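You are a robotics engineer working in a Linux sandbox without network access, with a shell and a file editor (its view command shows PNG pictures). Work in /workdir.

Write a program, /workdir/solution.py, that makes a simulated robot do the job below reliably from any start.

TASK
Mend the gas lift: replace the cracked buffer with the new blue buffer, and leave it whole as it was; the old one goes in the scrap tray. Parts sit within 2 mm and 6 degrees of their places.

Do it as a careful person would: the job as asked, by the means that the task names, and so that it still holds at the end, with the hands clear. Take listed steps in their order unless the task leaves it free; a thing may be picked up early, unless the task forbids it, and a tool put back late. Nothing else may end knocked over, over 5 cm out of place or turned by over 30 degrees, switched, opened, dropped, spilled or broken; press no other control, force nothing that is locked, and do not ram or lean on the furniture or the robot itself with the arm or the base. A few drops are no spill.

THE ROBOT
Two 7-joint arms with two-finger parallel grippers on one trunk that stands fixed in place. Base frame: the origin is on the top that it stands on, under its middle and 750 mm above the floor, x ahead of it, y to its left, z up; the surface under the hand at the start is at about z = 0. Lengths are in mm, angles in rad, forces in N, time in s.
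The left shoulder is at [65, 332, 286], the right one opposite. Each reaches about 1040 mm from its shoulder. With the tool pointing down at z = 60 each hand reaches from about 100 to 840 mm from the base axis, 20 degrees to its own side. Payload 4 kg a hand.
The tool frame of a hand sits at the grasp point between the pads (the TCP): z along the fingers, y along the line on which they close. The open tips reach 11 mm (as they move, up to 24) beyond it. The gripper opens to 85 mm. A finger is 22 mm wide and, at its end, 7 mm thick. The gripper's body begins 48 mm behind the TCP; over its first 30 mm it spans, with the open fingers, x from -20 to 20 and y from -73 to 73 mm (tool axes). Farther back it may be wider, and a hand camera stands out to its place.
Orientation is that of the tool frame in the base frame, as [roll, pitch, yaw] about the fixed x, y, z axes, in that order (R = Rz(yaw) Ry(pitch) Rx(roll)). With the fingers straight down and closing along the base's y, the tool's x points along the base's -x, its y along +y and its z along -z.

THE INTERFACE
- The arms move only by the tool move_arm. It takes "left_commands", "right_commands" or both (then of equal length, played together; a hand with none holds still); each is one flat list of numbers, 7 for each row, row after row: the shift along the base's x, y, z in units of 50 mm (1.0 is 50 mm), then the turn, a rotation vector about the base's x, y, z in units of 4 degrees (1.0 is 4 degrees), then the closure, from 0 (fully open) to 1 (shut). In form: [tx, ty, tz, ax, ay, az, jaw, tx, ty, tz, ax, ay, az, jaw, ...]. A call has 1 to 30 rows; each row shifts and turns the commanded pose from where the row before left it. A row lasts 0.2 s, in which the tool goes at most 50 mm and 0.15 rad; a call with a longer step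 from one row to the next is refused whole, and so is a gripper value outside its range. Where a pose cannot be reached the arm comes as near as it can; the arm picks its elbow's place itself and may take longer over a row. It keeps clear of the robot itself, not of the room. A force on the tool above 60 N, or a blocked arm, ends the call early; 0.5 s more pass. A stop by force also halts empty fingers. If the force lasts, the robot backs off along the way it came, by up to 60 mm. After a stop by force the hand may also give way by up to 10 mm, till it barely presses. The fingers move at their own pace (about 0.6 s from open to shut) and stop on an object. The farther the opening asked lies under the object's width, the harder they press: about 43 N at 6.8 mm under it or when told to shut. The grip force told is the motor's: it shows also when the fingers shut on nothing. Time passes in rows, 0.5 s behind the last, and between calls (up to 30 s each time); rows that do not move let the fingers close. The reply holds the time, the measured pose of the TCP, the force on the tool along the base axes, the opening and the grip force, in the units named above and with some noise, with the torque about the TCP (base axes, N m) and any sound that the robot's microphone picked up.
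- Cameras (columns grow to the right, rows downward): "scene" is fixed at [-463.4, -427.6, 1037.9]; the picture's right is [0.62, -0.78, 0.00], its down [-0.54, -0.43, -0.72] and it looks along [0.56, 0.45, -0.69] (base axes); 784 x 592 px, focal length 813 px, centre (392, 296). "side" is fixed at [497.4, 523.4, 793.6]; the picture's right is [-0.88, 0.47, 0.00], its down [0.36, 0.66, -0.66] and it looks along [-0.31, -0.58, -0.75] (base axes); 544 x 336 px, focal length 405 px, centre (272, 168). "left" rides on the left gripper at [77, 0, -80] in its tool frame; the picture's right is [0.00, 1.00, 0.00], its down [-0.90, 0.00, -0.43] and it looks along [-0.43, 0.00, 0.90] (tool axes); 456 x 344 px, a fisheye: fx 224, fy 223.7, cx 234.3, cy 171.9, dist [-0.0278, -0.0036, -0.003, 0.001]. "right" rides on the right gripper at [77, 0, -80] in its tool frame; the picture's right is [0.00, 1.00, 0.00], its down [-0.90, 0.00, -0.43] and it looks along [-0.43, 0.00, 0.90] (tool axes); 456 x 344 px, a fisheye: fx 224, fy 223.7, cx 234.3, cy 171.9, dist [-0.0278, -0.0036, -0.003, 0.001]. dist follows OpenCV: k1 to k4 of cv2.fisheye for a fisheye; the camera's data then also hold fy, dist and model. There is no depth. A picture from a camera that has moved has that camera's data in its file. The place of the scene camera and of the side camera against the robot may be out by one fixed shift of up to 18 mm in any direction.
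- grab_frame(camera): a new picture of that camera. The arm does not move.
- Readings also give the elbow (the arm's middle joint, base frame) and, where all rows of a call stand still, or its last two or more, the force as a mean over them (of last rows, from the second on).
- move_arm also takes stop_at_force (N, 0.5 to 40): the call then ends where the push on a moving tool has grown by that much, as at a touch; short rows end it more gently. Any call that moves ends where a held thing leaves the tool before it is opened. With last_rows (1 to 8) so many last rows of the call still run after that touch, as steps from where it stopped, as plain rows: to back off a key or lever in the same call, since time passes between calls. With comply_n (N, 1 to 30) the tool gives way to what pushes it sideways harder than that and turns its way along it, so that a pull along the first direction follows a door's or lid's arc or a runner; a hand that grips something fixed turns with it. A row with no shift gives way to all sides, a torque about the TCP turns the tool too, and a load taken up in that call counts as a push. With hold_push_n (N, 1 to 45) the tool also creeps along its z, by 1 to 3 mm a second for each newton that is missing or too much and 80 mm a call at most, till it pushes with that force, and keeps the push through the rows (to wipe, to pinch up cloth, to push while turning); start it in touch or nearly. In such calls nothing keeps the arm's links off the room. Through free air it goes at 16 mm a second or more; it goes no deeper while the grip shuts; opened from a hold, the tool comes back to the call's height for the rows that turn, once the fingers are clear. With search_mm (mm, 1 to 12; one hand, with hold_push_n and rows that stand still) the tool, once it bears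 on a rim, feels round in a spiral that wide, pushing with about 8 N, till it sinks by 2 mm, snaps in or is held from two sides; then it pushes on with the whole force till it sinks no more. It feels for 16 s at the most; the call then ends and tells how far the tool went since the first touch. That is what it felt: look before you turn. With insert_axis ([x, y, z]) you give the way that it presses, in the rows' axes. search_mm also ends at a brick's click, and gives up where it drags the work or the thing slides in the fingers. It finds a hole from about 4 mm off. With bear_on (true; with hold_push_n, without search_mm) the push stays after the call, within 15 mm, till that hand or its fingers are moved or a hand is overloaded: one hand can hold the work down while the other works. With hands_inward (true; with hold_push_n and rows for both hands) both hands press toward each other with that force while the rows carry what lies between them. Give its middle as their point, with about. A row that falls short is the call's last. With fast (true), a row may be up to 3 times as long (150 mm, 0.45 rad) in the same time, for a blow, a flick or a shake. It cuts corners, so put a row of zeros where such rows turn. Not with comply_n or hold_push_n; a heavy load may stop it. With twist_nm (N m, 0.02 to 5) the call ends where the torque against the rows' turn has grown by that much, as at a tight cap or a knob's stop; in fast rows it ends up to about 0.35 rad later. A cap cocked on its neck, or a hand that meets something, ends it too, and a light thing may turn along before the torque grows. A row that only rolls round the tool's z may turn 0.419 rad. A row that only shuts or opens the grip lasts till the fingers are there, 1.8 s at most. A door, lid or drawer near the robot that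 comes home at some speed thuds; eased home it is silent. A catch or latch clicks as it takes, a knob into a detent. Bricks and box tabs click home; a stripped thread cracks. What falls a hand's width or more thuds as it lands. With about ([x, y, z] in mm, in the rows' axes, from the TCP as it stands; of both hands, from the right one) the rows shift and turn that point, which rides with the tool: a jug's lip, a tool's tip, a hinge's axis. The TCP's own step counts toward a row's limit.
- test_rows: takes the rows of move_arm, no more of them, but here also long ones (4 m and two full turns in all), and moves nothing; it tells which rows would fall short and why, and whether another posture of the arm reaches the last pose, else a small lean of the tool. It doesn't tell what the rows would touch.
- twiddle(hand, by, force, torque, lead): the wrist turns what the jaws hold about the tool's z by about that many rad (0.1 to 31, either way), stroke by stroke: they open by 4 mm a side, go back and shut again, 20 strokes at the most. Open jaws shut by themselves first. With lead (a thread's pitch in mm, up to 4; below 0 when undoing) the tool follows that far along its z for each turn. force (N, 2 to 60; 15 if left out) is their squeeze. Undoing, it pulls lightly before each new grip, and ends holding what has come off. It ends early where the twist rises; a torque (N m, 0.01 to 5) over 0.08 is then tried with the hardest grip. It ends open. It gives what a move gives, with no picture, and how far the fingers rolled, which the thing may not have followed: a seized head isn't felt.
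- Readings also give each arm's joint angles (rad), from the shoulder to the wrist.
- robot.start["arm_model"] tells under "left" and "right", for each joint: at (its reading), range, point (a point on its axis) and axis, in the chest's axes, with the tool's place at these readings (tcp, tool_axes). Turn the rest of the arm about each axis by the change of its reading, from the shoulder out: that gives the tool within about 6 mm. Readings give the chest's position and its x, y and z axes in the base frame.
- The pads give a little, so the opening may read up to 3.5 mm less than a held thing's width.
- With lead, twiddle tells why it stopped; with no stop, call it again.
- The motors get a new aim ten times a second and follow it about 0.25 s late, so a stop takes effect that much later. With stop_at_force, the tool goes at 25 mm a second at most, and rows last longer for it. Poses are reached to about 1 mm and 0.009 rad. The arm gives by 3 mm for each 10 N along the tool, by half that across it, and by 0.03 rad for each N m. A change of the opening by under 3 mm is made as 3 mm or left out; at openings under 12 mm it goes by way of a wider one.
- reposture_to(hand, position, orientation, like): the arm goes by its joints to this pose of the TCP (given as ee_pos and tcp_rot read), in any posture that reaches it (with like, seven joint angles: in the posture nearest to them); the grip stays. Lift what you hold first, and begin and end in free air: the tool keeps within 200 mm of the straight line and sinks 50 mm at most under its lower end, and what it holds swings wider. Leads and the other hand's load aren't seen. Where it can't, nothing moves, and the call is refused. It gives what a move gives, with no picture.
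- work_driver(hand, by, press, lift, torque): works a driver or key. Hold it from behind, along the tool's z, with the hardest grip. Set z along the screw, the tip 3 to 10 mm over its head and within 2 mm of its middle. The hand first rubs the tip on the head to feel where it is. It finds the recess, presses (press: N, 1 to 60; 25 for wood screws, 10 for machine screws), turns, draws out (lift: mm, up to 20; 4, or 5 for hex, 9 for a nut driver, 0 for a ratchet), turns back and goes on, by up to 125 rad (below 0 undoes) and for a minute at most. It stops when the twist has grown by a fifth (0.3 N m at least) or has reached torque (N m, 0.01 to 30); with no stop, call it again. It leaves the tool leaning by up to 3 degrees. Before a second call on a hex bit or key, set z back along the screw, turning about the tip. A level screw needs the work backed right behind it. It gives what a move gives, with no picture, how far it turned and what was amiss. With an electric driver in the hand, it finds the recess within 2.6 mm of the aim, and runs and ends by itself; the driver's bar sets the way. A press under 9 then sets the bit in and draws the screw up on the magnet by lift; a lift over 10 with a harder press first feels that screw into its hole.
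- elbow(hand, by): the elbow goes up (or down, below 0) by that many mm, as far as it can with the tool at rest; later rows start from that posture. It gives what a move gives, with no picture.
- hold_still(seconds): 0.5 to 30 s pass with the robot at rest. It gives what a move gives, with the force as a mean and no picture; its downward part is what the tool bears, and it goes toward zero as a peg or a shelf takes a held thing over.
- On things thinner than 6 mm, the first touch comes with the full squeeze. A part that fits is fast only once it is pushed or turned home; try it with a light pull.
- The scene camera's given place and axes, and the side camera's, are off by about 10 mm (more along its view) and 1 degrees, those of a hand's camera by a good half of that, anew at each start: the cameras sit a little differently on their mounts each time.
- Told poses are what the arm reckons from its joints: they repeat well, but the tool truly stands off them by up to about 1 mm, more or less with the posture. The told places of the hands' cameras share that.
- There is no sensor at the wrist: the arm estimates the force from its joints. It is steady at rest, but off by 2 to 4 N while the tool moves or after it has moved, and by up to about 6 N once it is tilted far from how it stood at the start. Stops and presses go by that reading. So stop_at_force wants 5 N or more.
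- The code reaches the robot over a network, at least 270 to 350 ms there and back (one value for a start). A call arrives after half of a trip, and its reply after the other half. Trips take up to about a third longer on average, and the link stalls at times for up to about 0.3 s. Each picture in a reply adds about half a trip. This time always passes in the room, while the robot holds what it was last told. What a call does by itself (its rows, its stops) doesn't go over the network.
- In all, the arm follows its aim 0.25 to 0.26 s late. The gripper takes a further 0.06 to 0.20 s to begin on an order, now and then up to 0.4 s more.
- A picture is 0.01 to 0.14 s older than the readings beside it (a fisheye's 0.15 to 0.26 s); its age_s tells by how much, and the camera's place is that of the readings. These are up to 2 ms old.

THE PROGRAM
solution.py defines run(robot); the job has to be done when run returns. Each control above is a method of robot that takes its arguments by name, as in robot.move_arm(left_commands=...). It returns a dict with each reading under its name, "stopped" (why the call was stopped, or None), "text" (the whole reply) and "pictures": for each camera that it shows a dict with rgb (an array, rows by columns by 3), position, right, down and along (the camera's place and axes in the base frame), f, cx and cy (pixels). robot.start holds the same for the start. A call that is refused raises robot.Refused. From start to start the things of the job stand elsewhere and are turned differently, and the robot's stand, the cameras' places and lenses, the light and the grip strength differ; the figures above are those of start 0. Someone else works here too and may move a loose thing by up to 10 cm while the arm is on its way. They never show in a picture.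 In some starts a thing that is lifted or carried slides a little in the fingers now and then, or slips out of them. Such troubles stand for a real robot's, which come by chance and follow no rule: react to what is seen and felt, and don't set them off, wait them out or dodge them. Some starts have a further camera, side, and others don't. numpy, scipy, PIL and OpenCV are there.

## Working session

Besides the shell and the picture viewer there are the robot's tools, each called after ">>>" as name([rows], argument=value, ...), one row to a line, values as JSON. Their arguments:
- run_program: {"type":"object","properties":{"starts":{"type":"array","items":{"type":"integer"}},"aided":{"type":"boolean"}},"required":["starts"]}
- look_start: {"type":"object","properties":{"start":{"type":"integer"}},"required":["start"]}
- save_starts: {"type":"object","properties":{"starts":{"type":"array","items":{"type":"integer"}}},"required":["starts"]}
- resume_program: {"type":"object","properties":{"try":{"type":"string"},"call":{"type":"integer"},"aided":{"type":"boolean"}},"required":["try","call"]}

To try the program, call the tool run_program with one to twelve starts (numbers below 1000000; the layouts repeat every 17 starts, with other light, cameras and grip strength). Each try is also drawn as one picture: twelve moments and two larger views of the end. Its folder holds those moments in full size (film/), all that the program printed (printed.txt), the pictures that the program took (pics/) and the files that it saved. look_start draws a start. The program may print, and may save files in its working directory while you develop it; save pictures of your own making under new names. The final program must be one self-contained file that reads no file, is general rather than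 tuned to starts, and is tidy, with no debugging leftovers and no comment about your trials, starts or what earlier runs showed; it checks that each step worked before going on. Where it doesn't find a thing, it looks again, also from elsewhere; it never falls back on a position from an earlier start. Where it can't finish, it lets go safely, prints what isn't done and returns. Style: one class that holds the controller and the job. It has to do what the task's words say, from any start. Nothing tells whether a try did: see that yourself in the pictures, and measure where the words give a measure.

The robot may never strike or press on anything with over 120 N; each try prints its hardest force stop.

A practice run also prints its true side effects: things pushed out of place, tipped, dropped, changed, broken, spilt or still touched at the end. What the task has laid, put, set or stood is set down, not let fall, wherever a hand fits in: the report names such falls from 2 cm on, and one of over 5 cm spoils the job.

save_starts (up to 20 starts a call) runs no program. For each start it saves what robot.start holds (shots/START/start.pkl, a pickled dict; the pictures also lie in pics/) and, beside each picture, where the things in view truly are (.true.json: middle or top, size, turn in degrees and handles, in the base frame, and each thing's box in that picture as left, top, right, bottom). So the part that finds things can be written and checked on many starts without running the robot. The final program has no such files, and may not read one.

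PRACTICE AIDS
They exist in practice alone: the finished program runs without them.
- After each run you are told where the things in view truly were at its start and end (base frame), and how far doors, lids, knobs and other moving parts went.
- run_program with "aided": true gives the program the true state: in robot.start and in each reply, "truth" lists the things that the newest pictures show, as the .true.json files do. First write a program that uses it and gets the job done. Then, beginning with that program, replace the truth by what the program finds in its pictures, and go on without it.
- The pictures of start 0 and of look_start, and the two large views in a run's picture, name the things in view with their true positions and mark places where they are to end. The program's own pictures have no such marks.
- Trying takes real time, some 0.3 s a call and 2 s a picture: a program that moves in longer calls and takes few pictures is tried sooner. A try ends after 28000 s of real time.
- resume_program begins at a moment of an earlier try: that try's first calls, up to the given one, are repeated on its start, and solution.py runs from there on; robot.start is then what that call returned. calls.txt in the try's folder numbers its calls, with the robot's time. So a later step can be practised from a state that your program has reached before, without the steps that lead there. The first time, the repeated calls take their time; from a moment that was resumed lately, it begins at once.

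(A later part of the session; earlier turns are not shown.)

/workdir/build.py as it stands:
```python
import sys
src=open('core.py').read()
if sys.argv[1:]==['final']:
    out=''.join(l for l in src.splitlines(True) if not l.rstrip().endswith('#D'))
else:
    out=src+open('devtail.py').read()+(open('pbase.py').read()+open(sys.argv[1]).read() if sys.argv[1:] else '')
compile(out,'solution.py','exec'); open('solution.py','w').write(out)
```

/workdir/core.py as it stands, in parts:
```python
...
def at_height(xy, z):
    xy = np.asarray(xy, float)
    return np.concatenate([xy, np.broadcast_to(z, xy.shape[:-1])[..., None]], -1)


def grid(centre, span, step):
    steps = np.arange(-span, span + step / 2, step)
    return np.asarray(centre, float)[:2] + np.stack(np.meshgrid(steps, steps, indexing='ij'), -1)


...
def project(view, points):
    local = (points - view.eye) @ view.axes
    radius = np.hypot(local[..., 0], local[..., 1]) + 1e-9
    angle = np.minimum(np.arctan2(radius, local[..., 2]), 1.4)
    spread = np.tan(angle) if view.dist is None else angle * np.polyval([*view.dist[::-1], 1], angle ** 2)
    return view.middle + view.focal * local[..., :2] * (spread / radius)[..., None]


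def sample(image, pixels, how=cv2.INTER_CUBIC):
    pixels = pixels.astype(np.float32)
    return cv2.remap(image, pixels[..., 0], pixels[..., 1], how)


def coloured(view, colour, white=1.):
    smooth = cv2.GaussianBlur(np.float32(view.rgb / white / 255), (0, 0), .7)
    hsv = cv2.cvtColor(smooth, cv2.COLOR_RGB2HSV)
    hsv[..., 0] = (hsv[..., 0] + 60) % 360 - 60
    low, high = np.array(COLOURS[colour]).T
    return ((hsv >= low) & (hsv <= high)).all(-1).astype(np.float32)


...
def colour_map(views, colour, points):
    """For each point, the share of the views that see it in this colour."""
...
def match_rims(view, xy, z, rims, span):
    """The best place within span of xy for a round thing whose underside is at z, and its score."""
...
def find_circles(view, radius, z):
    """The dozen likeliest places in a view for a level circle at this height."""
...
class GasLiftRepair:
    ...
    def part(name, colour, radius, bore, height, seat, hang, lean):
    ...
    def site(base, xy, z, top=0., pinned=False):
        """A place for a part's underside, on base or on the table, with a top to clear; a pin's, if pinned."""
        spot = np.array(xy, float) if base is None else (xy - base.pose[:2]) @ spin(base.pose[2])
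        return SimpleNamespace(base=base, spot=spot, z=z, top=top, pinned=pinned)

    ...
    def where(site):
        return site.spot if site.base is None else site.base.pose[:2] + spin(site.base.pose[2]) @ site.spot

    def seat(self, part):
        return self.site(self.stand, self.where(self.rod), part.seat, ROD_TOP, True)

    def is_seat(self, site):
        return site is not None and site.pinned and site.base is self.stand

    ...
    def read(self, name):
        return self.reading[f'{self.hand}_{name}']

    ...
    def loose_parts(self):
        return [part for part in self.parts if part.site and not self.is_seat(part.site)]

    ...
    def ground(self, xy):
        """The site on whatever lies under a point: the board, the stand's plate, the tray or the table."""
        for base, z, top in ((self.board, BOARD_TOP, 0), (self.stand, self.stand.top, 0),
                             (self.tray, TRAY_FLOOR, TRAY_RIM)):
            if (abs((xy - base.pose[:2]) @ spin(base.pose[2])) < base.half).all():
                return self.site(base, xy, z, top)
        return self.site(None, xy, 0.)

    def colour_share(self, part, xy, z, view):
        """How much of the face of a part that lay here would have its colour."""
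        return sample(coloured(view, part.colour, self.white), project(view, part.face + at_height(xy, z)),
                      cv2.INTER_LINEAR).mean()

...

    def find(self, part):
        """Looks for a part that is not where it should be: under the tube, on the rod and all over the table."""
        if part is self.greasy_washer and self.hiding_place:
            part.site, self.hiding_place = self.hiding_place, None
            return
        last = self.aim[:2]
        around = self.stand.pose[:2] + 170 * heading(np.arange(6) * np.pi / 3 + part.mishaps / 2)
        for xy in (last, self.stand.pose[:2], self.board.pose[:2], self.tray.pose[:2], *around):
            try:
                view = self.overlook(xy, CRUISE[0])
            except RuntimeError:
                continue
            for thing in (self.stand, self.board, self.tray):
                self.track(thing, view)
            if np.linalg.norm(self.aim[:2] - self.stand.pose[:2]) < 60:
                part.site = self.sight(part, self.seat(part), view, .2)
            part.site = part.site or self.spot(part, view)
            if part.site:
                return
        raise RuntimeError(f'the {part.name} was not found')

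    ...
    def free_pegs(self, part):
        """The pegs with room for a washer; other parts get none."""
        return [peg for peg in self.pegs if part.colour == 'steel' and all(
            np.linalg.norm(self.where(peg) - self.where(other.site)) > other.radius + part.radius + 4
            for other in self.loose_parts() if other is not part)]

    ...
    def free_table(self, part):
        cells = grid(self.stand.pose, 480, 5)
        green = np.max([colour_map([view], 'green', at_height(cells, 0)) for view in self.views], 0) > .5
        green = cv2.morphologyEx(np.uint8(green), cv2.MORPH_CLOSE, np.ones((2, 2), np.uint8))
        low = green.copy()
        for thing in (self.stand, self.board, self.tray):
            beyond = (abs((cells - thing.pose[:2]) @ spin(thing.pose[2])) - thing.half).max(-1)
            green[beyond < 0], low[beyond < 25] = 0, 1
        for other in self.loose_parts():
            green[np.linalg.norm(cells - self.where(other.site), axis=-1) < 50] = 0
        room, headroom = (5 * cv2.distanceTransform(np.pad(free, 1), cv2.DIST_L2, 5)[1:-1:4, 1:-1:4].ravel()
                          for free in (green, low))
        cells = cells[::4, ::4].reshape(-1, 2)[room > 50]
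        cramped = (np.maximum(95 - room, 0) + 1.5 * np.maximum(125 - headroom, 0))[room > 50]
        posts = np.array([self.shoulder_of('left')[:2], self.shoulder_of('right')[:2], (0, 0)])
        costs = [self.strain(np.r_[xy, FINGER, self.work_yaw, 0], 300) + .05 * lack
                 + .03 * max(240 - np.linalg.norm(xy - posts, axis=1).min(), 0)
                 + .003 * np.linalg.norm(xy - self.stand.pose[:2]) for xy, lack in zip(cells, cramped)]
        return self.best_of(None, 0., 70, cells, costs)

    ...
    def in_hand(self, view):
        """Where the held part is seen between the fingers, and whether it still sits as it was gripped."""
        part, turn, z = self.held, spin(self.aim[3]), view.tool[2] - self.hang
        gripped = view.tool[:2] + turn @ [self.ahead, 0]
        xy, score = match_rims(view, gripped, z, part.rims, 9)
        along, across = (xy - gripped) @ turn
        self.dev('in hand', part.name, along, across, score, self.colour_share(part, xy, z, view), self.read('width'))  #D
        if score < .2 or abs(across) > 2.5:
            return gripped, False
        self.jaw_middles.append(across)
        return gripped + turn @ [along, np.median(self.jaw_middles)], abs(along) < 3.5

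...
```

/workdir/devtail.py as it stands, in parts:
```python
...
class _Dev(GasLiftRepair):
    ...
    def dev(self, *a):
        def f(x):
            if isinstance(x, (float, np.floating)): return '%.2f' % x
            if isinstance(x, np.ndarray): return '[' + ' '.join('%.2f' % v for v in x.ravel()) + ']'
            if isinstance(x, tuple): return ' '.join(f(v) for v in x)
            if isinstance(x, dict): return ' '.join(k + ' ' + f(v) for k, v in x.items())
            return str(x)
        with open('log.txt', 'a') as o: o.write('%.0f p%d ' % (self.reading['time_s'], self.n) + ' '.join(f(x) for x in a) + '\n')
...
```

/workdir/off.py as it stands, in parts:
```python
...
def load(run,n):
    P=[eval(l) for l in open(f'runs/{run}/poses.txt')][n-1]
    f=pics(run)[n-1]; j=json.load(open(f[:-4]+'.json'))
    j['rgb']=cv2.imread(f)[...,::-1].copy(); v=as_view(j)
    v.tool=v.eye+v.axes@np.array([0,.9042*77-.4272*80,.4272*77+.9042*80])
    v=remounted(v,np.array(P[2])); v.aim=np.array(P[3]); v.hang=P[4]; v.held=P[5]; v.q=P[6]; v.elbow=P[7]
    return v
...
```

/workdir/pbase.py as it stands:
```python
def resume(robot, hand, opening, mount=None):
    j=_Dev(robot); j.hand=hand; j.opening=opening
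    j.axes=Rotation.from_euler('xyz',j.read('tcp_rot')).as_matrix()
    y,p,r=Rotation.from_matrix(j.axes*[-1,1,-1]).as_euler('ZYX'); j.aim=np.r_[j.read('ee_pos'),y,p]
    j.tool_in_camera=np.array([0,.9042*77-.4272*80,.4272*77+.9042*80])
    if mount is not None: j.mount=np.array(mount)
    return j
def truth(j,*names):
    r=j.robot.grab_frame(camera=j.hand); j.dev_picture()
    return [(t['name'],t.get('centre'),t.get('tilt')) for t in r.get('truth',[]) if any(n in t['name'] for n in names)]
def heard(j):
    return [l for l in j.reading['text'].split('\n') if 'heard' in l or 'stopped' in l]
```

```bash
cd /workdir && python3 - <<'E'
import json,glob,numpy as np
for n in range(17):
    T={}
    for f in glob.glob(f'shots/{n}/pics/*.true.json'):
        d=json.load(open(f)); d=d if isinstance(d,list) else d.get('things',d)
        for t in d: T[t['name']]=t
    if n==0: print(T.get('gas lift leaflet'))
    l=T.get('gas lift leaflet'); s=T['gas lift stand']
    if l: 
        a=np.radians(l.get('turn',l.get('yaw',0))); d=np.array(s['centre'][:2])-l['centre'][:2]
        print(n,l['centre'],'dist %.0f'%np.linalg.norm(d),'in leaflet frame',np.round(d@np.array([[np.cos(a),-np.sin(a)],[np.sin(a),np.cos(a)]])), [k for k in T if k not in ('gas lift leaflet','gas lift stand','blue buffer','outer tube','thrust washer','retaining cap','scrap','scrap tray','peg board')])
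E
```

```text
{'name': 'gas lift leaflet', 'centre': [530.0, -26.0, 133.0], 'size': [420.0, 193.0, 265.0], 'yaw': -100.0, 'tilt': 0, 'foot_top_z': [0.0, 265.0], 'box': [40, 148, 227, 295]}
0 [530.0, -26.0, 133.0] dist 236 in leaflet frame [ -43. -232.] []
2 [443.0, 19.0, 133.0] dist 346 in leaflet frame [  18. -346.] []
4 [525.0, 16.0, 133.0] dist 228 in leaflet frame [  25. -227.] []
5 [563.0, 48.0, 133.0] dist 391 in leaflet frame [ -30. -389.] []
6 [575.0, 65.0, 133.0] dist 259 in leaflet frame [ -62. -251.] []
7 [552.0, -42.0, 133.0] dist 336 in leaflet frame [  22. -335.] []
9 [582.0, -21.0, 133.0] dist 299 in leaflet frame [  54. -294.] []
10 [568.0, -21.0, 133.0] dist 347 in leaflet frame [ 134. -320.] []
11 [592.0, 26.0, 133.0] dist 273 in leaflet frame [ 117. -246.] []
12 [649.0, -149.0, 133.0] dist 383 in leaflet frame [-154. -351.] []
13 [575.0, 85.0, 133.0] dist 345 in leaflet frame [ -12. -345.] []
14 [596.0, -46.0, 133.0] dist 331 in leaflet frame [  33. -329.] []
15 [537.0, 138.0, 133.0] dist 203 in leaflet frame [  66. -192.] []
16 [604.0, -70.0, 133.0] dist 371 in leaflet frame [ -14. -371.] []
```

View /workdir/start0/pics/000_scene.png

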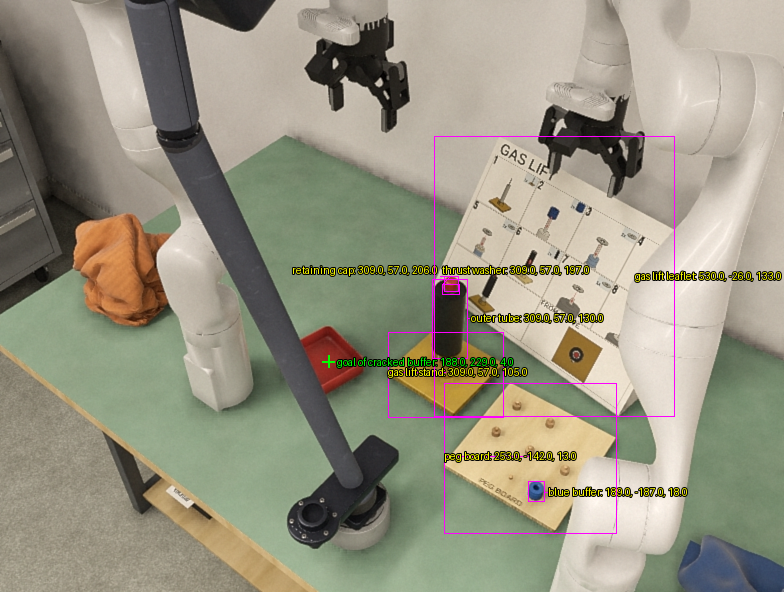

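```bash
cd /workdir && python3 - <<'E'
s=open('core.py').read()
def rep(a,b,n=1):
    global s
    assert s.count(a)==n,(a,s.count(a))
    s=s.replace(a,b)
def between(a,b,new):
    global s
    i=s.index(a); j=s.index(b,i); s=s[:i]+new+s[j:]
between("    def colour_share(","    def find(",'''    def bare_table(self, cells):
        """Which cells of a grid showed the bare table top in any of the first views."""
        return np.max([colour_map([view], 'green', at_height(cells, 0)) for view in self.views], 0) > .5

    def match(self, part, xy, z, view, span):
        """The best place near xy for a part, and how well its rims match there; zero if the colour is wrong."""
        xy, score = match_rims(view, xy, z, part.rims, span)
        share = sample(coloured(view, part.colour, self.white), project(view, part.face + at_height(xy, z)),
                       cv2.INTER_LINEAR).mean()
        self.last_match = score, share  #D
        return xy, score * (share > (.55 if part.colour == 'steel' else .3))

    def sight(self, part, site, view):
        """The site of a part that shows at or near this one, or None."""
        xy, score = self.match(part, self.where(site), site.z, view, 3 if site.pinned else 7.5)
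        self.dev('sight', part.name, 'seat' if self.is_seat(site) else site.z, xy - self.where(site), self.last_match)  #D
        if score < .15:
            return None
        return site if self.is_seat(site) else self.site(site.base, xy, site.z, site.top, site.pinned)

    def spot(self, part, view):
        """The site of a part anywhere in a view, or None."""
        taken = [self.where(site) for site in (self.rod, *self.pegs)]
        taken += [self.where(other.site) for other in self.loose_parts()]
        sites = [self.ground(xy) for xy in find_circles(view, part.radius, 5 + part.rims[0][1])]
        sites = [site for site in sites if np.linalg.norm(taken - self.where(site), axis=1).min() > 14
                 and (site.base or self.bare_table(grid(site.spot, 20, 5)).mean() > .5)] + self.free_pegs(part)
        scores = [self.match(part, self.where(site), site.z, view, 7.5)[1] for site in sites]
        self.dev('spot', part.name, np.array(scores))  #D
        return self.sight(part, sites[np.argmax(scores)], view) if max(scores, default=0) > .27 else None

''')
rep("part.site = self.sight(part, self.seat(part), view, .2)","part.site = self.sight(part, self.seat(part), view)")
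rep("""        green = np.max([colour_map([view], 'green', at_height(cells, 0)) for view in self.views], 0) > .5
        green = cv2.morphologyEx(np.uint8(green), cv2.MORPH_CLOSE""","""        green = cv2.morphologyEx(np.uint8(self.bare_table(cells)), cv2.MORPH_CLOSE""")
rep("xy, score = match_rims(view, gripped, z, part.rims, 9)","xy, score = self.match(part, gripped, z, view, 9)")
rep("along, across, score, self.colour_share(part, xy, z, view), self.read('width'))","along, across, self.last_match, self.read('width'))")
open('core.py','w').write(s)
E
python3 build.py && python3 -c "import solution"
```

```text
(no output)
```

>>> run_program(starts=[0,1,2,3,4,5,8,10,12,13,15,16])

```text
start 0: the program ran to its end; ended at 552 s after 346 calls; force stops 0; side effects: gl washer3 is still touched; picture: runs/026_start0/film.png
truly, at the start (base frame, mm): gas lift stand middle [309.0, 57.0, 105.0], turned -92.0 degrees; blue buffer middle [189.0, -187.0, 18.0], turned 158.0 degrees; outer tube middle [309.0, 57.0, 130.0], turned -92.0 degrees; thrust washer middle [309.0, 57.0, 197.0], turned -92.0 degrees; retaining cap middle [309.0, 57.0, 206.0], turned -92.0 degrees; scrap top [188.0, 229.0, 4.0], turned -104.0 degrees; gas lift leaflet middle [530.0, -26.0, 133.0], turned -100.0 degrees; peg board middle [253.0, -142.0, 13.0], turned -89.0 degrees
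truly, at the end (base frame, mm): gas lift stand middle [309.0, 57.0, 105.0], turned -92.0 degrees; blue buffer middle [189.0, -187.0, 18.0], turned 158.0 degrees; thrust washer middle [309.0, 57.0, 181.0], turned -93.0 degrees; ball bearing middle [309.0, 57.0, 185.0], turned -93.0 degrees; thrust washer middle [121.0, 534.0, 1.0], turned -108.0 degrees; outer tube middle [171.0, 96.0, 66.0], turned -92.0 degrees; thrust washer middle [242.0, -81.0, 24.0], turned -58.0 degrees; retaining cap middle [184.0, -92.0, 16.0], turned -93.0 degrees; cracked buffer middle [309.0, 57.0, 171.0], turned -93.0 degrees; scrap top [188.0, 229.0, 4.0], turned -104.0 degrees; peg board middle [253.0, -142.0, 13.0], turned -89.0 degrees; gas lift leaflet middle [530.0, -26.0, 133.0], turned -100.0 degrees; scrap tray middle [188.0, 229.0, 15.0], turned -104.0 degrees; orange work t-shirt middle [133.0, 642.0, 44.0], its own corners (two of the hem, then the upper outer ends) [[141.0, 547.0, 2.0], [115.0, 652.0, 2.0], [261.0, 561.0, 12.0], [73.0, 573.0, 1.0]], the middle of its top edge [165.0, 752.0, 5.0], 12% lying open
Not done: the upper washer did not go down to its place.

start 1: the program ran to its end; ended at 445 s after 222 calls; force stops 0; side effects: gl washer2 is still touched; picture: runs/026_start1/film.png
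truly, at the start (base frame, mm): gas lift stand middle [327.0, -82.0, 105.0], turned -76.0 degrees; blue buffer middle [294.0, -322.0, 18.0], turned -61.0 degrees; outer tube middle [327.0, -82.0, 130.0], turned -76.0 degrees; thrust washer middle [327.0, -82.0, 197.0], turned -76.0 degrees; retaining cap middle [327.0, -82.0, 206.0], turned -76.0 degrees; scrap top [229.0, 87.0, 4.0], turned -78.0 degrees
truly, at the end (base frame, mm): gas lift stand middle [327.0, -82.0, 105.0], turned -76.0 degrees; blue buffer middle [302.0, -325.0, 18.0], turned -60.0 degrees; thrust washer middle [326.0, -82.0, 181.0], turned -75.0 degrees; ball bearing middle [326.0, -82.0, 185.0], turned -75.0 degrees; thrust washer middle [338.0, -288.0, 130.0], turned -76.0 degrees; outer tube middle [344.0, 56.0, 66.0], turned -75.0 degrees; thrust washer middle [276.0, -230.0, 19.0], turned -75.0 degrees; retaining cap middle [211.0, -239.0, 16.0], turned -75.0 degrees; cracked buffer middle [326.0, -82.0, 171.0], turned -75.0 degrees; scrap top [229.0, 87.0, 4.0], turned -78.0 degrees; peg board middle [279.0, -289.0, 13.0], turned -91.0 degrees; gas lift leaflet middle [583.0, -39.0, 133.0], turned -79.0 degrees; scrap tray middle [229.0, 87.0, 15.0], turned -78.0 degrees; stool cover middle [220.0, -682.0, 22.0], its own corners [[114.0, -648.0, 1.0], [209.0, -759.0, 7.0], [236.0, -708.0, 60.0], [313.0, -548.0, 1.0]], 25% lying open
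Not done: the arm did not get to where it was sent.

start 2: the program ran to its end; ended at 709 s after 336 calls; force stops 0; side effects: none; picture: runs/026_start2/film.png
truly, at the start (base frame, mm): gas lift stand middle [225.0, 288.0, 105.0], turned -137.0 degrees; blue buffer middle [69.0, 78.0, 18.0], turned -121.0 degrees; outer tube middle [225.0, 288.0, 130.0], turned -137.0 degrees; thrust washer middle [225.0, 288.0, 197.0], turned -137.0 degrees; retaining cap middle [225.0, 288.0, 206.0], turned -137.0 degrees; scrap top [378.0, 390.0, 4.0], turned -108.0 degrees; gas lift leaflet middle [443.0, 19.0, 133.0], turned -144.0 degrees; scrap tray middle [378.0, 390.0, 15.0], turned -108.0 degrees
truly, at the end (base frame, mm): gas lift stand middle [225.0, 288.0, 105.0], turned -137.0 degrees; blue buffer middle [225.0, 288.0, 171.0], turned -111.0 degrees; outer tube middle [225.0, 289.0, 130.0], turned -141.0 degrees; thrust washer middle [226.0, 288.0, 197.0], turned -140.0 degrees; retaining cap middle [225.0, 288.0, 206.0], turned -141.0 degrees; cracked buffer middle [379.0, 392.0, 13.0], turned -141.0 degrees; scrap top [378.0, 390.0, 4.0], turned -108.0 degrees; scrap tray middle [378.0, 390.0, 15.0], turned -108.0 degrees; peg board middle [147.0, 78.0, 13.0], turned -136.0 degrees; gas lift leaflet middle [443.0, 19.0, 133.0], turned -144.0 degrees
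The gas lift is mended.

start 3: the program ran to its end; ended at 740 s after 356 calls; force stops 0; side effects: none; picture: runs/026_start3/film.png
truly, at the start (base frame, mm): gas lift stand middle [244.0, -93.0, 105.0], turned -74.0 degrees; blue buffer middle [225.0, -359.0, 18.0], turned 62.0 degrees; outer tube middle [244.0, -93.0, 130.0], turned -74.0 degrees; thrust washer middle [244.0, -93.0, 197.0], turned -74.0 degrees; retaining cap middle [244.0, -93.0, 206.0], turned -74.0 degrees; scrap top [256.0, 92.0, 4.0], turned -94.0 degrees; scrap tray middle [256.0, 92.0, 15.0], turned -94.0 degrees
truly, at the end (base frame, mm): gas lift stand middle [244.0, -93.0, 105.0], turned -74.0 degrees; blue buffer middle [244.0, -93.0, 171.0], turned 61.0 degrees; outer tube middle [243.0, -93.0, 130.0], turned -75.0 degrees; thrust washer middle [244.0, -93.0, 197.0], turned -74.0 degrees; retaining cap middle [244.0, -93.0, 206.0], turned -75.0 degrees; cracked buffer middle [251.0, 92.0, 13.0], turned -74.0 degrees; scrap top [256.0, 92.0, 4.0], turned -94.0 degrees; scrap tray middle [256.0, 92.0, 15.0], turned -94.0 degrees; peg board middle [298.0, -291.0, 13.0], turned -90.0 degrees; gas lift leaflet middle [588.0, -176.0, 133.0], turned -97.0 degrees
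The gas lift is mended.

start 4: the program ran to its end; ended at 616 s after 299 calls; force stops 0; side effects: none; picture: runs/026_start4/film.png
truly, at the start (base frame, mm): gas lift stand middle [389.0, -167.0, 105.0], turned -33.0 degrees; blue buffer middle [472.0, -416.0, 18.0], turned -71.0 degrees; outer tube middle [389.0, -167.0, 130.0], turned -33.0 degrees; thrust washer middle [389.0, -167.0, 197.0], turned -33.0 degrees; retaining cap middle [389.0, -167.0, 206.0], turned -33.0 degrees; scrap top [203.0, -123.0, 4.0], turned -38.0 degrees; gas lift leaflet middle [525.0, 16.0, 133.0], turned -43.0 degrees; peg board middle [484.0, -350.0, 13.0], turned -45.0 degrees
truly, at the end (base frame, mm): gas lift stand middle [389.0, -167.0, 105.0], turned -33.0 degrees; blue buffer middle [390.0, -167.0, 171.0], turned -96.0 degrees; outer tube middle [389.0, -168.0, 130.0], turned -36.0 degrees; thrust washer middle [389.0, -168.0, 197.0], turned -36.0 degrees; retaining cap middle [389.0, -167.0, 206.0], turned -35.0 degrees; cracked buffer middle [202.0, -119.0, 13.0], turned -12.0 degrees; scrap top [203.0, -123.0, 4.0], turned -38.0 degrees; gas lift leaflet middle [525.0, 16.0, 133.0], turned -43.0 degrees; scrap tray middle [203.0, -123.0, 15.0], turned -38.0 degrees; peg board middle [485.0, -350.0, 13.0], turned -45.0 degrees
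The gas lift is mended.

start 5: the program ran to its end; ended at 812 s after 389 calls; force stops 0; side effects: none; picture: runs/026_start5/film.png
truly, at the start (base frame, mm): gas lift stand middle [179.0, 119.0, 105.0], turned -111.0 degrees; blue buffer middle [231.0, -175.0, 18.0], turned 152.0 degrees; outer tube middle [179.0, 119.0, 130.0], turned -111.0 degrees; thrust washer middle [179.0, 119.0, 197.0], turned -111.0 degrees; retaining cap middle [179.0, 119.0, 206.0], turned -111.0 degrees; scrap top [276.0, 282.0, 4.0], turned -90.0 degrees; gas lift leaflet middle [563.0, 48.0, 133.0], turned -96.0 degrees
truly, at the end (base frame, mm): gas lift stand middle [179.0, 119.0, 105.0], turned -111.0 degrees; blue buffer middle [178.0, 119.0, 171.0], turned 153.0 degrees; outer tube middle [179.0, 119.0, 130.0], turned -116.0 degrees; thrust washer middle [178.0, 119.0, 197.0], turned -116.0 degrees; retaining cap middle [179.0, 119.0, 206.0], turned -117.0 degrees; cracked buffer middle [271.0, 285.0, 13.0], turned -111.0 degrees; scrap top [277.0, 282.0, 4.0], turned -90.0 degrees; scrap tray middle [277.0, 282.0, 15.0], turned -90.0 degrees; peg board middle [296.0, -90.0, 13.0], turned -91.0 degrees; gas lift leaflet middle [563.0, 48.0, 133.0], turned -96.0 degrees
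The gas lift is mended.

start 8: the program ran to its end; ended at 433 s after 257 calls; force stops 0; side effects: none; picture: runs/026_start8/film.png
truly, at the start (base frame, mm): gas lift stand middle [348.0, 111.0, 105.0], turned -110.0 degrees; blue buffer middle [284.0, -134.0, 18.0], turned -118.0 degrees; outer tube middle [348.0, 111.0, 130.0], turned -110.0 degrees; thrust washer middle [348.0, 111.0, 197.0], turned -110.0 degrees; retaining cap middle [348.0, 111.0, 206.0], turned -110.0 degrees; scrap top [208.0, 286.0, 4.0], turned -95.0 degrees
truly, at the end (base frame, mm): gas lift stand middle [348.0, 111.0, 105.0], turned -110.0 degrees; blue buffer middle [284.0, -134.0, 18.0], turned -118.0 degrees; thrust washer middle [359.0, -31.0, 19.0], turned -110.0 degrees; ball bearing middle [230.0, -39.0, 12.0], turned -110.0 degrees; thrust washer middle [296.0, -31.0, 19.0], turned -116.0 degrees; outer tube middle [485.0, -129.0, 66.0], turned -122.0 degrees; thrust washer middle [358.0, -92.0, 19.0], turned -110.0 degrees; retaining cap middle [230.0, -129.0, 16.0], turned -111.0 degrees; cracked buffer middle [348.0, 111.0, 171.0], turned -110.0 degrees; scrap top [208.0, 286.0, 4.0], turned -95.0 degrees; peg board middle [299.0, -91.0, 13.0], turned -91.0 degrees; gas lift leaflet middle [609.0, 190.0, 133.0], turned -91.0 degrees; scrap tray middle [208.0, 286.0, 15.0], turned -95.0 degrees
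Not done: there is no way to carry the cracked buffer.

start 10: the program ran to its end; ended at 413 s after 174 calls; force stops 0; side effects: gl washer2 is still touched; picture: runs/026_start10/film.png
truly, at the start (base frame, mm): gas lift stand middle [227.0, -86.0, 105.0], turned -67.0 degrees; blue buffer middle [249.0, -347.0, 18.0], turned 36.0 degrees; outer tube middle [227.0, -86.0, 130.0], turned -67.0 degrees; thrust washer middle [227.0, -86.0, 197.0], turned -67.0 degrees; retaining cap middle [227.0, -86.0, 206.0], turned -67.0 degrees; scrap top [246.0, 90.0, 4.0], turned -79.0 degrees; gas lift leaflet middle [568.0, -21.0, 133.0], turned -102.0 degrees; scrap tray middle [246.0, 90.0, 15.0], turned -79.0 degrees
truly, at the end (base frame, mm): gas lift stand middle [227.0, -86.0, 105.0], turned -67.0 degrees; blue buffer middle [250.0, -342.0, 18.0], turned 34.0 degrees; thrust washer middle [227.0, -86.0, 181.0], turned -67.0 degrees; ball bearing middle [227.0, -86.0, 185.0], turned -67.0 degrees; thrust washer middle [362.0, -227.0, 19.0], turned -73.0 degrees; outer tube middle [66.0, -146.0, 66.0], turned -68.0 degrees; thrust washer middle [360.0, -289.0, 19.0], turned -71.0 degrees; retaining cap middle [229.0, -293.0, 16.0], turned -72.0 degrees; cracked buffer middle [227.0, -86.0, 171.0], turned -67.0 degrees; scrap top [246.0, 90.0, 4.0], turned -79.0 degrees; peg board middle [300.0, -285.0, 13.0], turned -92.0 degrees; gas lift leaflet middle [568.0, -21.0, 133.0], turned -102.0 degrees; scrap tray middle [246.0, 90.0, 15.0], turned -79.0 degrees
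Not done: the upper washer did not go down to its place.

start 12: the program ran to its end; ended at 383 s after 216 calls; force stops 0; side effects: gl washer2 is still touched; picture: runs/026_start12/film.png
truly, at the start (base frame, mm): gas lift stand middle [297.0, -301.0, 105.0], turned -40.0 degrees; blue buffer middle [493.0, -527.0, 18.0], turned 5.0 degrees; outer tube middle [297.0, -301.0, 130.0], turned -40.0 degrees; thrust washer middle [297.0, -301.0, 197.0], turned -40.0 degrees; retaining cap middle [297.0, -301.0, 206.0], turned -40.0 degrees; scrap top [160.0, -211.0, 4.0], turned -47.0 degrees; gas lift leaflet middle [649.0, -149.0, 133.0], turned -43.0 degrees
truly, at the end (base frame, mm): gas lift stand middle [297.0, -301.0, 105.0], turned -40.0 degrees; blue buffer middle [492.0, -527.0, 18.0], turned 5.0 degrees; thrust washer middle [297.0, -301.0, 181.0], turned -40.0 degrees; ball bearing middle [297.0, -301.0, 185.0], turned -40.0 degrees; thrust washer middle [347.0, -615.0, 1.0], turned -43.0 degrees; outer tube middle [256.0, -523.0, 66.0], turned -40.0 degrees; thrust washer middle [491.0, -389.0, 19.0], turned -40.0 degrees; retaining cap middle [431.0, -502.0, 16.0], turned -41.0 degrees; cracked buffer middle [297.0, -301.0, 171.0], turned -40.0 degrees; scrap top [160.0, -211.0, 4.0], turned -47.0 degrees; peg board middle [459.0, -438.0, 13.0], turned -33.0 degrees; stool cover middle [709.0, -750.0, 22.0], its own corners [[610.0, -801.0, 1.0], [755.0, -813.0, 7.0], [739.0, -758.0, 60.0], [679.0, -590.0, 1.0]], 25% lying open; scrap tray middle [160.0, -211.0, 15.0], turned -47.0 degrees
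Not done: the upper washer was not gripped.

start 13: the program ran to its end; ended at 525 s after 300 calls; force stops 0; side effects: none; picture: runs/026_start13/film.png
truly, at the start (base frame, mm): gas lift stand middle [303.0, 297.0, 105.0], turned -121.0 degrees; blue buffer middle [114.0, 84.0, 18.0], turned -51.0 degrees; outer tube middle [303.0, 297.0, 130.0], turned -121.0 degrees; thrust washer middle [303.0, 297.0, 197.0], turned -121.0 degrees; retaining cap middle [303.0, 297.0, 206.0], turned -121.0 degrees; scrap top [457.0, 367.0, 4.0], turned -133.0 degrees; gas lift leaflet middle [575.0, 85.0, 133.0], turned -126.0 degrees
truly, at the end (base frame, mm): gas lift stand middle [303.0, 297.0, 105.0], turned -121.0 degrees; blue buffer middle [117.0, 85.0, 18.0], turned -50.0 degrees; thrust washer middle [303.0, 296.0, 181.0], turned -123.0 degrees; ball bearing middle [303.0, 296.0, 185.0], turned -123.0 degrees; thrust washer middle [262.0, 189.0, 1.0], turned -126.0 degrees; outer tube middle [442.0, 578.0, 66.0], turned -123.0 degrees; thrust washer middle [244.0, 79.0, 20.0], turned -109.0 degrees; retaining cap middle [210.0, 9.0, 16.0], turned -120.0 degrees; cracked buffer middle [303.0, 296.0, 171.0], turned -123.0 degrees; scrap top [457.0, 367.0, 4.0], turned -133.0 degrees; peg board middle [189.0, 106.0, 13.0], turned -122.0 degrees; scrap tray middle [457.0, 367.0, 15.0], turned -133.0 degrees; gas lift leaflet middle [575.0, 85.0, 133.0], turned -126.0 degrees
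Not done: the upper washer is not where it was.

start 15: the program ran to its end; ended at 391 s after 216 calls; force stops 0; side effects: gl cylinder is still touched; picture: runs/026_start15/film.png
truly, at the start (base frame, mm): gas lift stand middle [342.0, 82.0, 105.0], turned -89.0 degrees; blue buffer middle [308.0, -148.0, 18.0], turned 26.0 degrees; outer tube middle [342.0, 82.0, 130.0], turned -89.0 degrees; thrust washer middle [342.0, 82.0, 197.0], turned -89.0 degrees; retaining cap middle [342.0, 82.0, 206.0], turned -89.0 degrees; scrap top [221.0, 242.0, 4.0], turned -75.0 degrees; gas lift leaflet middle [537.0, 138.0, 133.0], turned -93.0 degrees
truly, at the end (base frame, mm): gas lift stand middle [342.0, 83.0, 105.0], turned -89.0 degrees; blue buffer middle [304.0, -153.0, 18.0], turned 25.0 degrees; thrust washer middle [342.0, 83.0, 181.0], turned -89.0 degrees; ball bearing middle [342.0, 83.0, 185.0], turned -89.0 degrees; thrust washer middle [412.0, -16.0, 1.0], turned -68.0 degrees; outer tube middle [64.0, 162.0, 66.0], turned -89.0 degrees; thrust washer middle [286.0, -204.0, 19.0], turned -89.0 degrees; retaining cap middle [222.0, -142.0, 19.0], turned -94.0 degrees; cracked buffer middle [342.0, 83.0, 171.0], turned -89.0 degrees; scrap top [221.0, 242.0, 4.0], turned -75.0 degrees; peg board middle [291.0, -145.0, 13.0], turned -91.0 degrees; gas lift leaflet middle [537.0, 139.0, 133.0], turned -93.0 degrees; scrap tray middle [221.0, 242.0, 15.0], turned -75.0 degrees; orange work t-shirt middle [183.0, 642.0, 44.0], its own corners (two of the hem, then the upper outer ends) [[191.0, 548.0, 3.0], [165.0, 652.0, 2.0], [311.0, 561.0, 12.0], [123.0, 573.0, 1.0]], the middle of its top edge [215.0, 752.0, 5.0], 12%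 lying open
Not done: something is in the way of the upper washer.

start 16: the program ran to its end; ended at 585 s after 281 calls; force stops 0; side effects: none; picture: runs/026_start16/film.png
truly, at the start (base frame, mm): gas lift stand middle [289.0, -266.0, 105.0], turned -45.0 degrees; blue buffer middle [487.0, -374.0, 18.0], turned 91.0 degrees; outer tube middle [289.0, -266.0, 130.0], turned -45.0 degrees; thrust washer middle [289.0, -266.0, 197.0], turned -45.0 degrees; retaining cap middle [289.0, -266.0, 206.0], turned -45.0 degrees; scrap top [176.0, -171.0, 4.0], turned -43.0 degrees; gas lift leaflet middle [604.0, -70.0, 133.0], turned -56.0 degrees; peg board middle [457.0, -365.0, 13.0], turned -41.0 degrees
truly, at the end (base frame, mm): gas lift stand middle [289.0, -266.0, 105.0], turned -45.0 degrees; blue buffer middle [289.0, -266.0, 171.0], turned 8.0 degrees; outer tube middle [289.0, -266.0, 130.0], turned -47.0 degrees; thrust washer middle [289.0, -266.0, 197.0], turned -45.0 degrees; retaining cap middle [289.0, -266.0, 206.0], turned -47.0 degrees; cracked buffer middle [182.0, -168.0, 13.0], turned 121.0 degrees; scrap top [176.0, -171.0, 4.0], turned -43.0 degrees; scrap tray middle [176.0, -171.0, 15.0], turned -43.0 degrees; peg board middle [457.0, -365.0, 13.0], turned -41.0 degrees; gas lift leaflet middle [604.0, -70.0, 133.0], turned -56.0 degrees
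The gas lift is mended.
```

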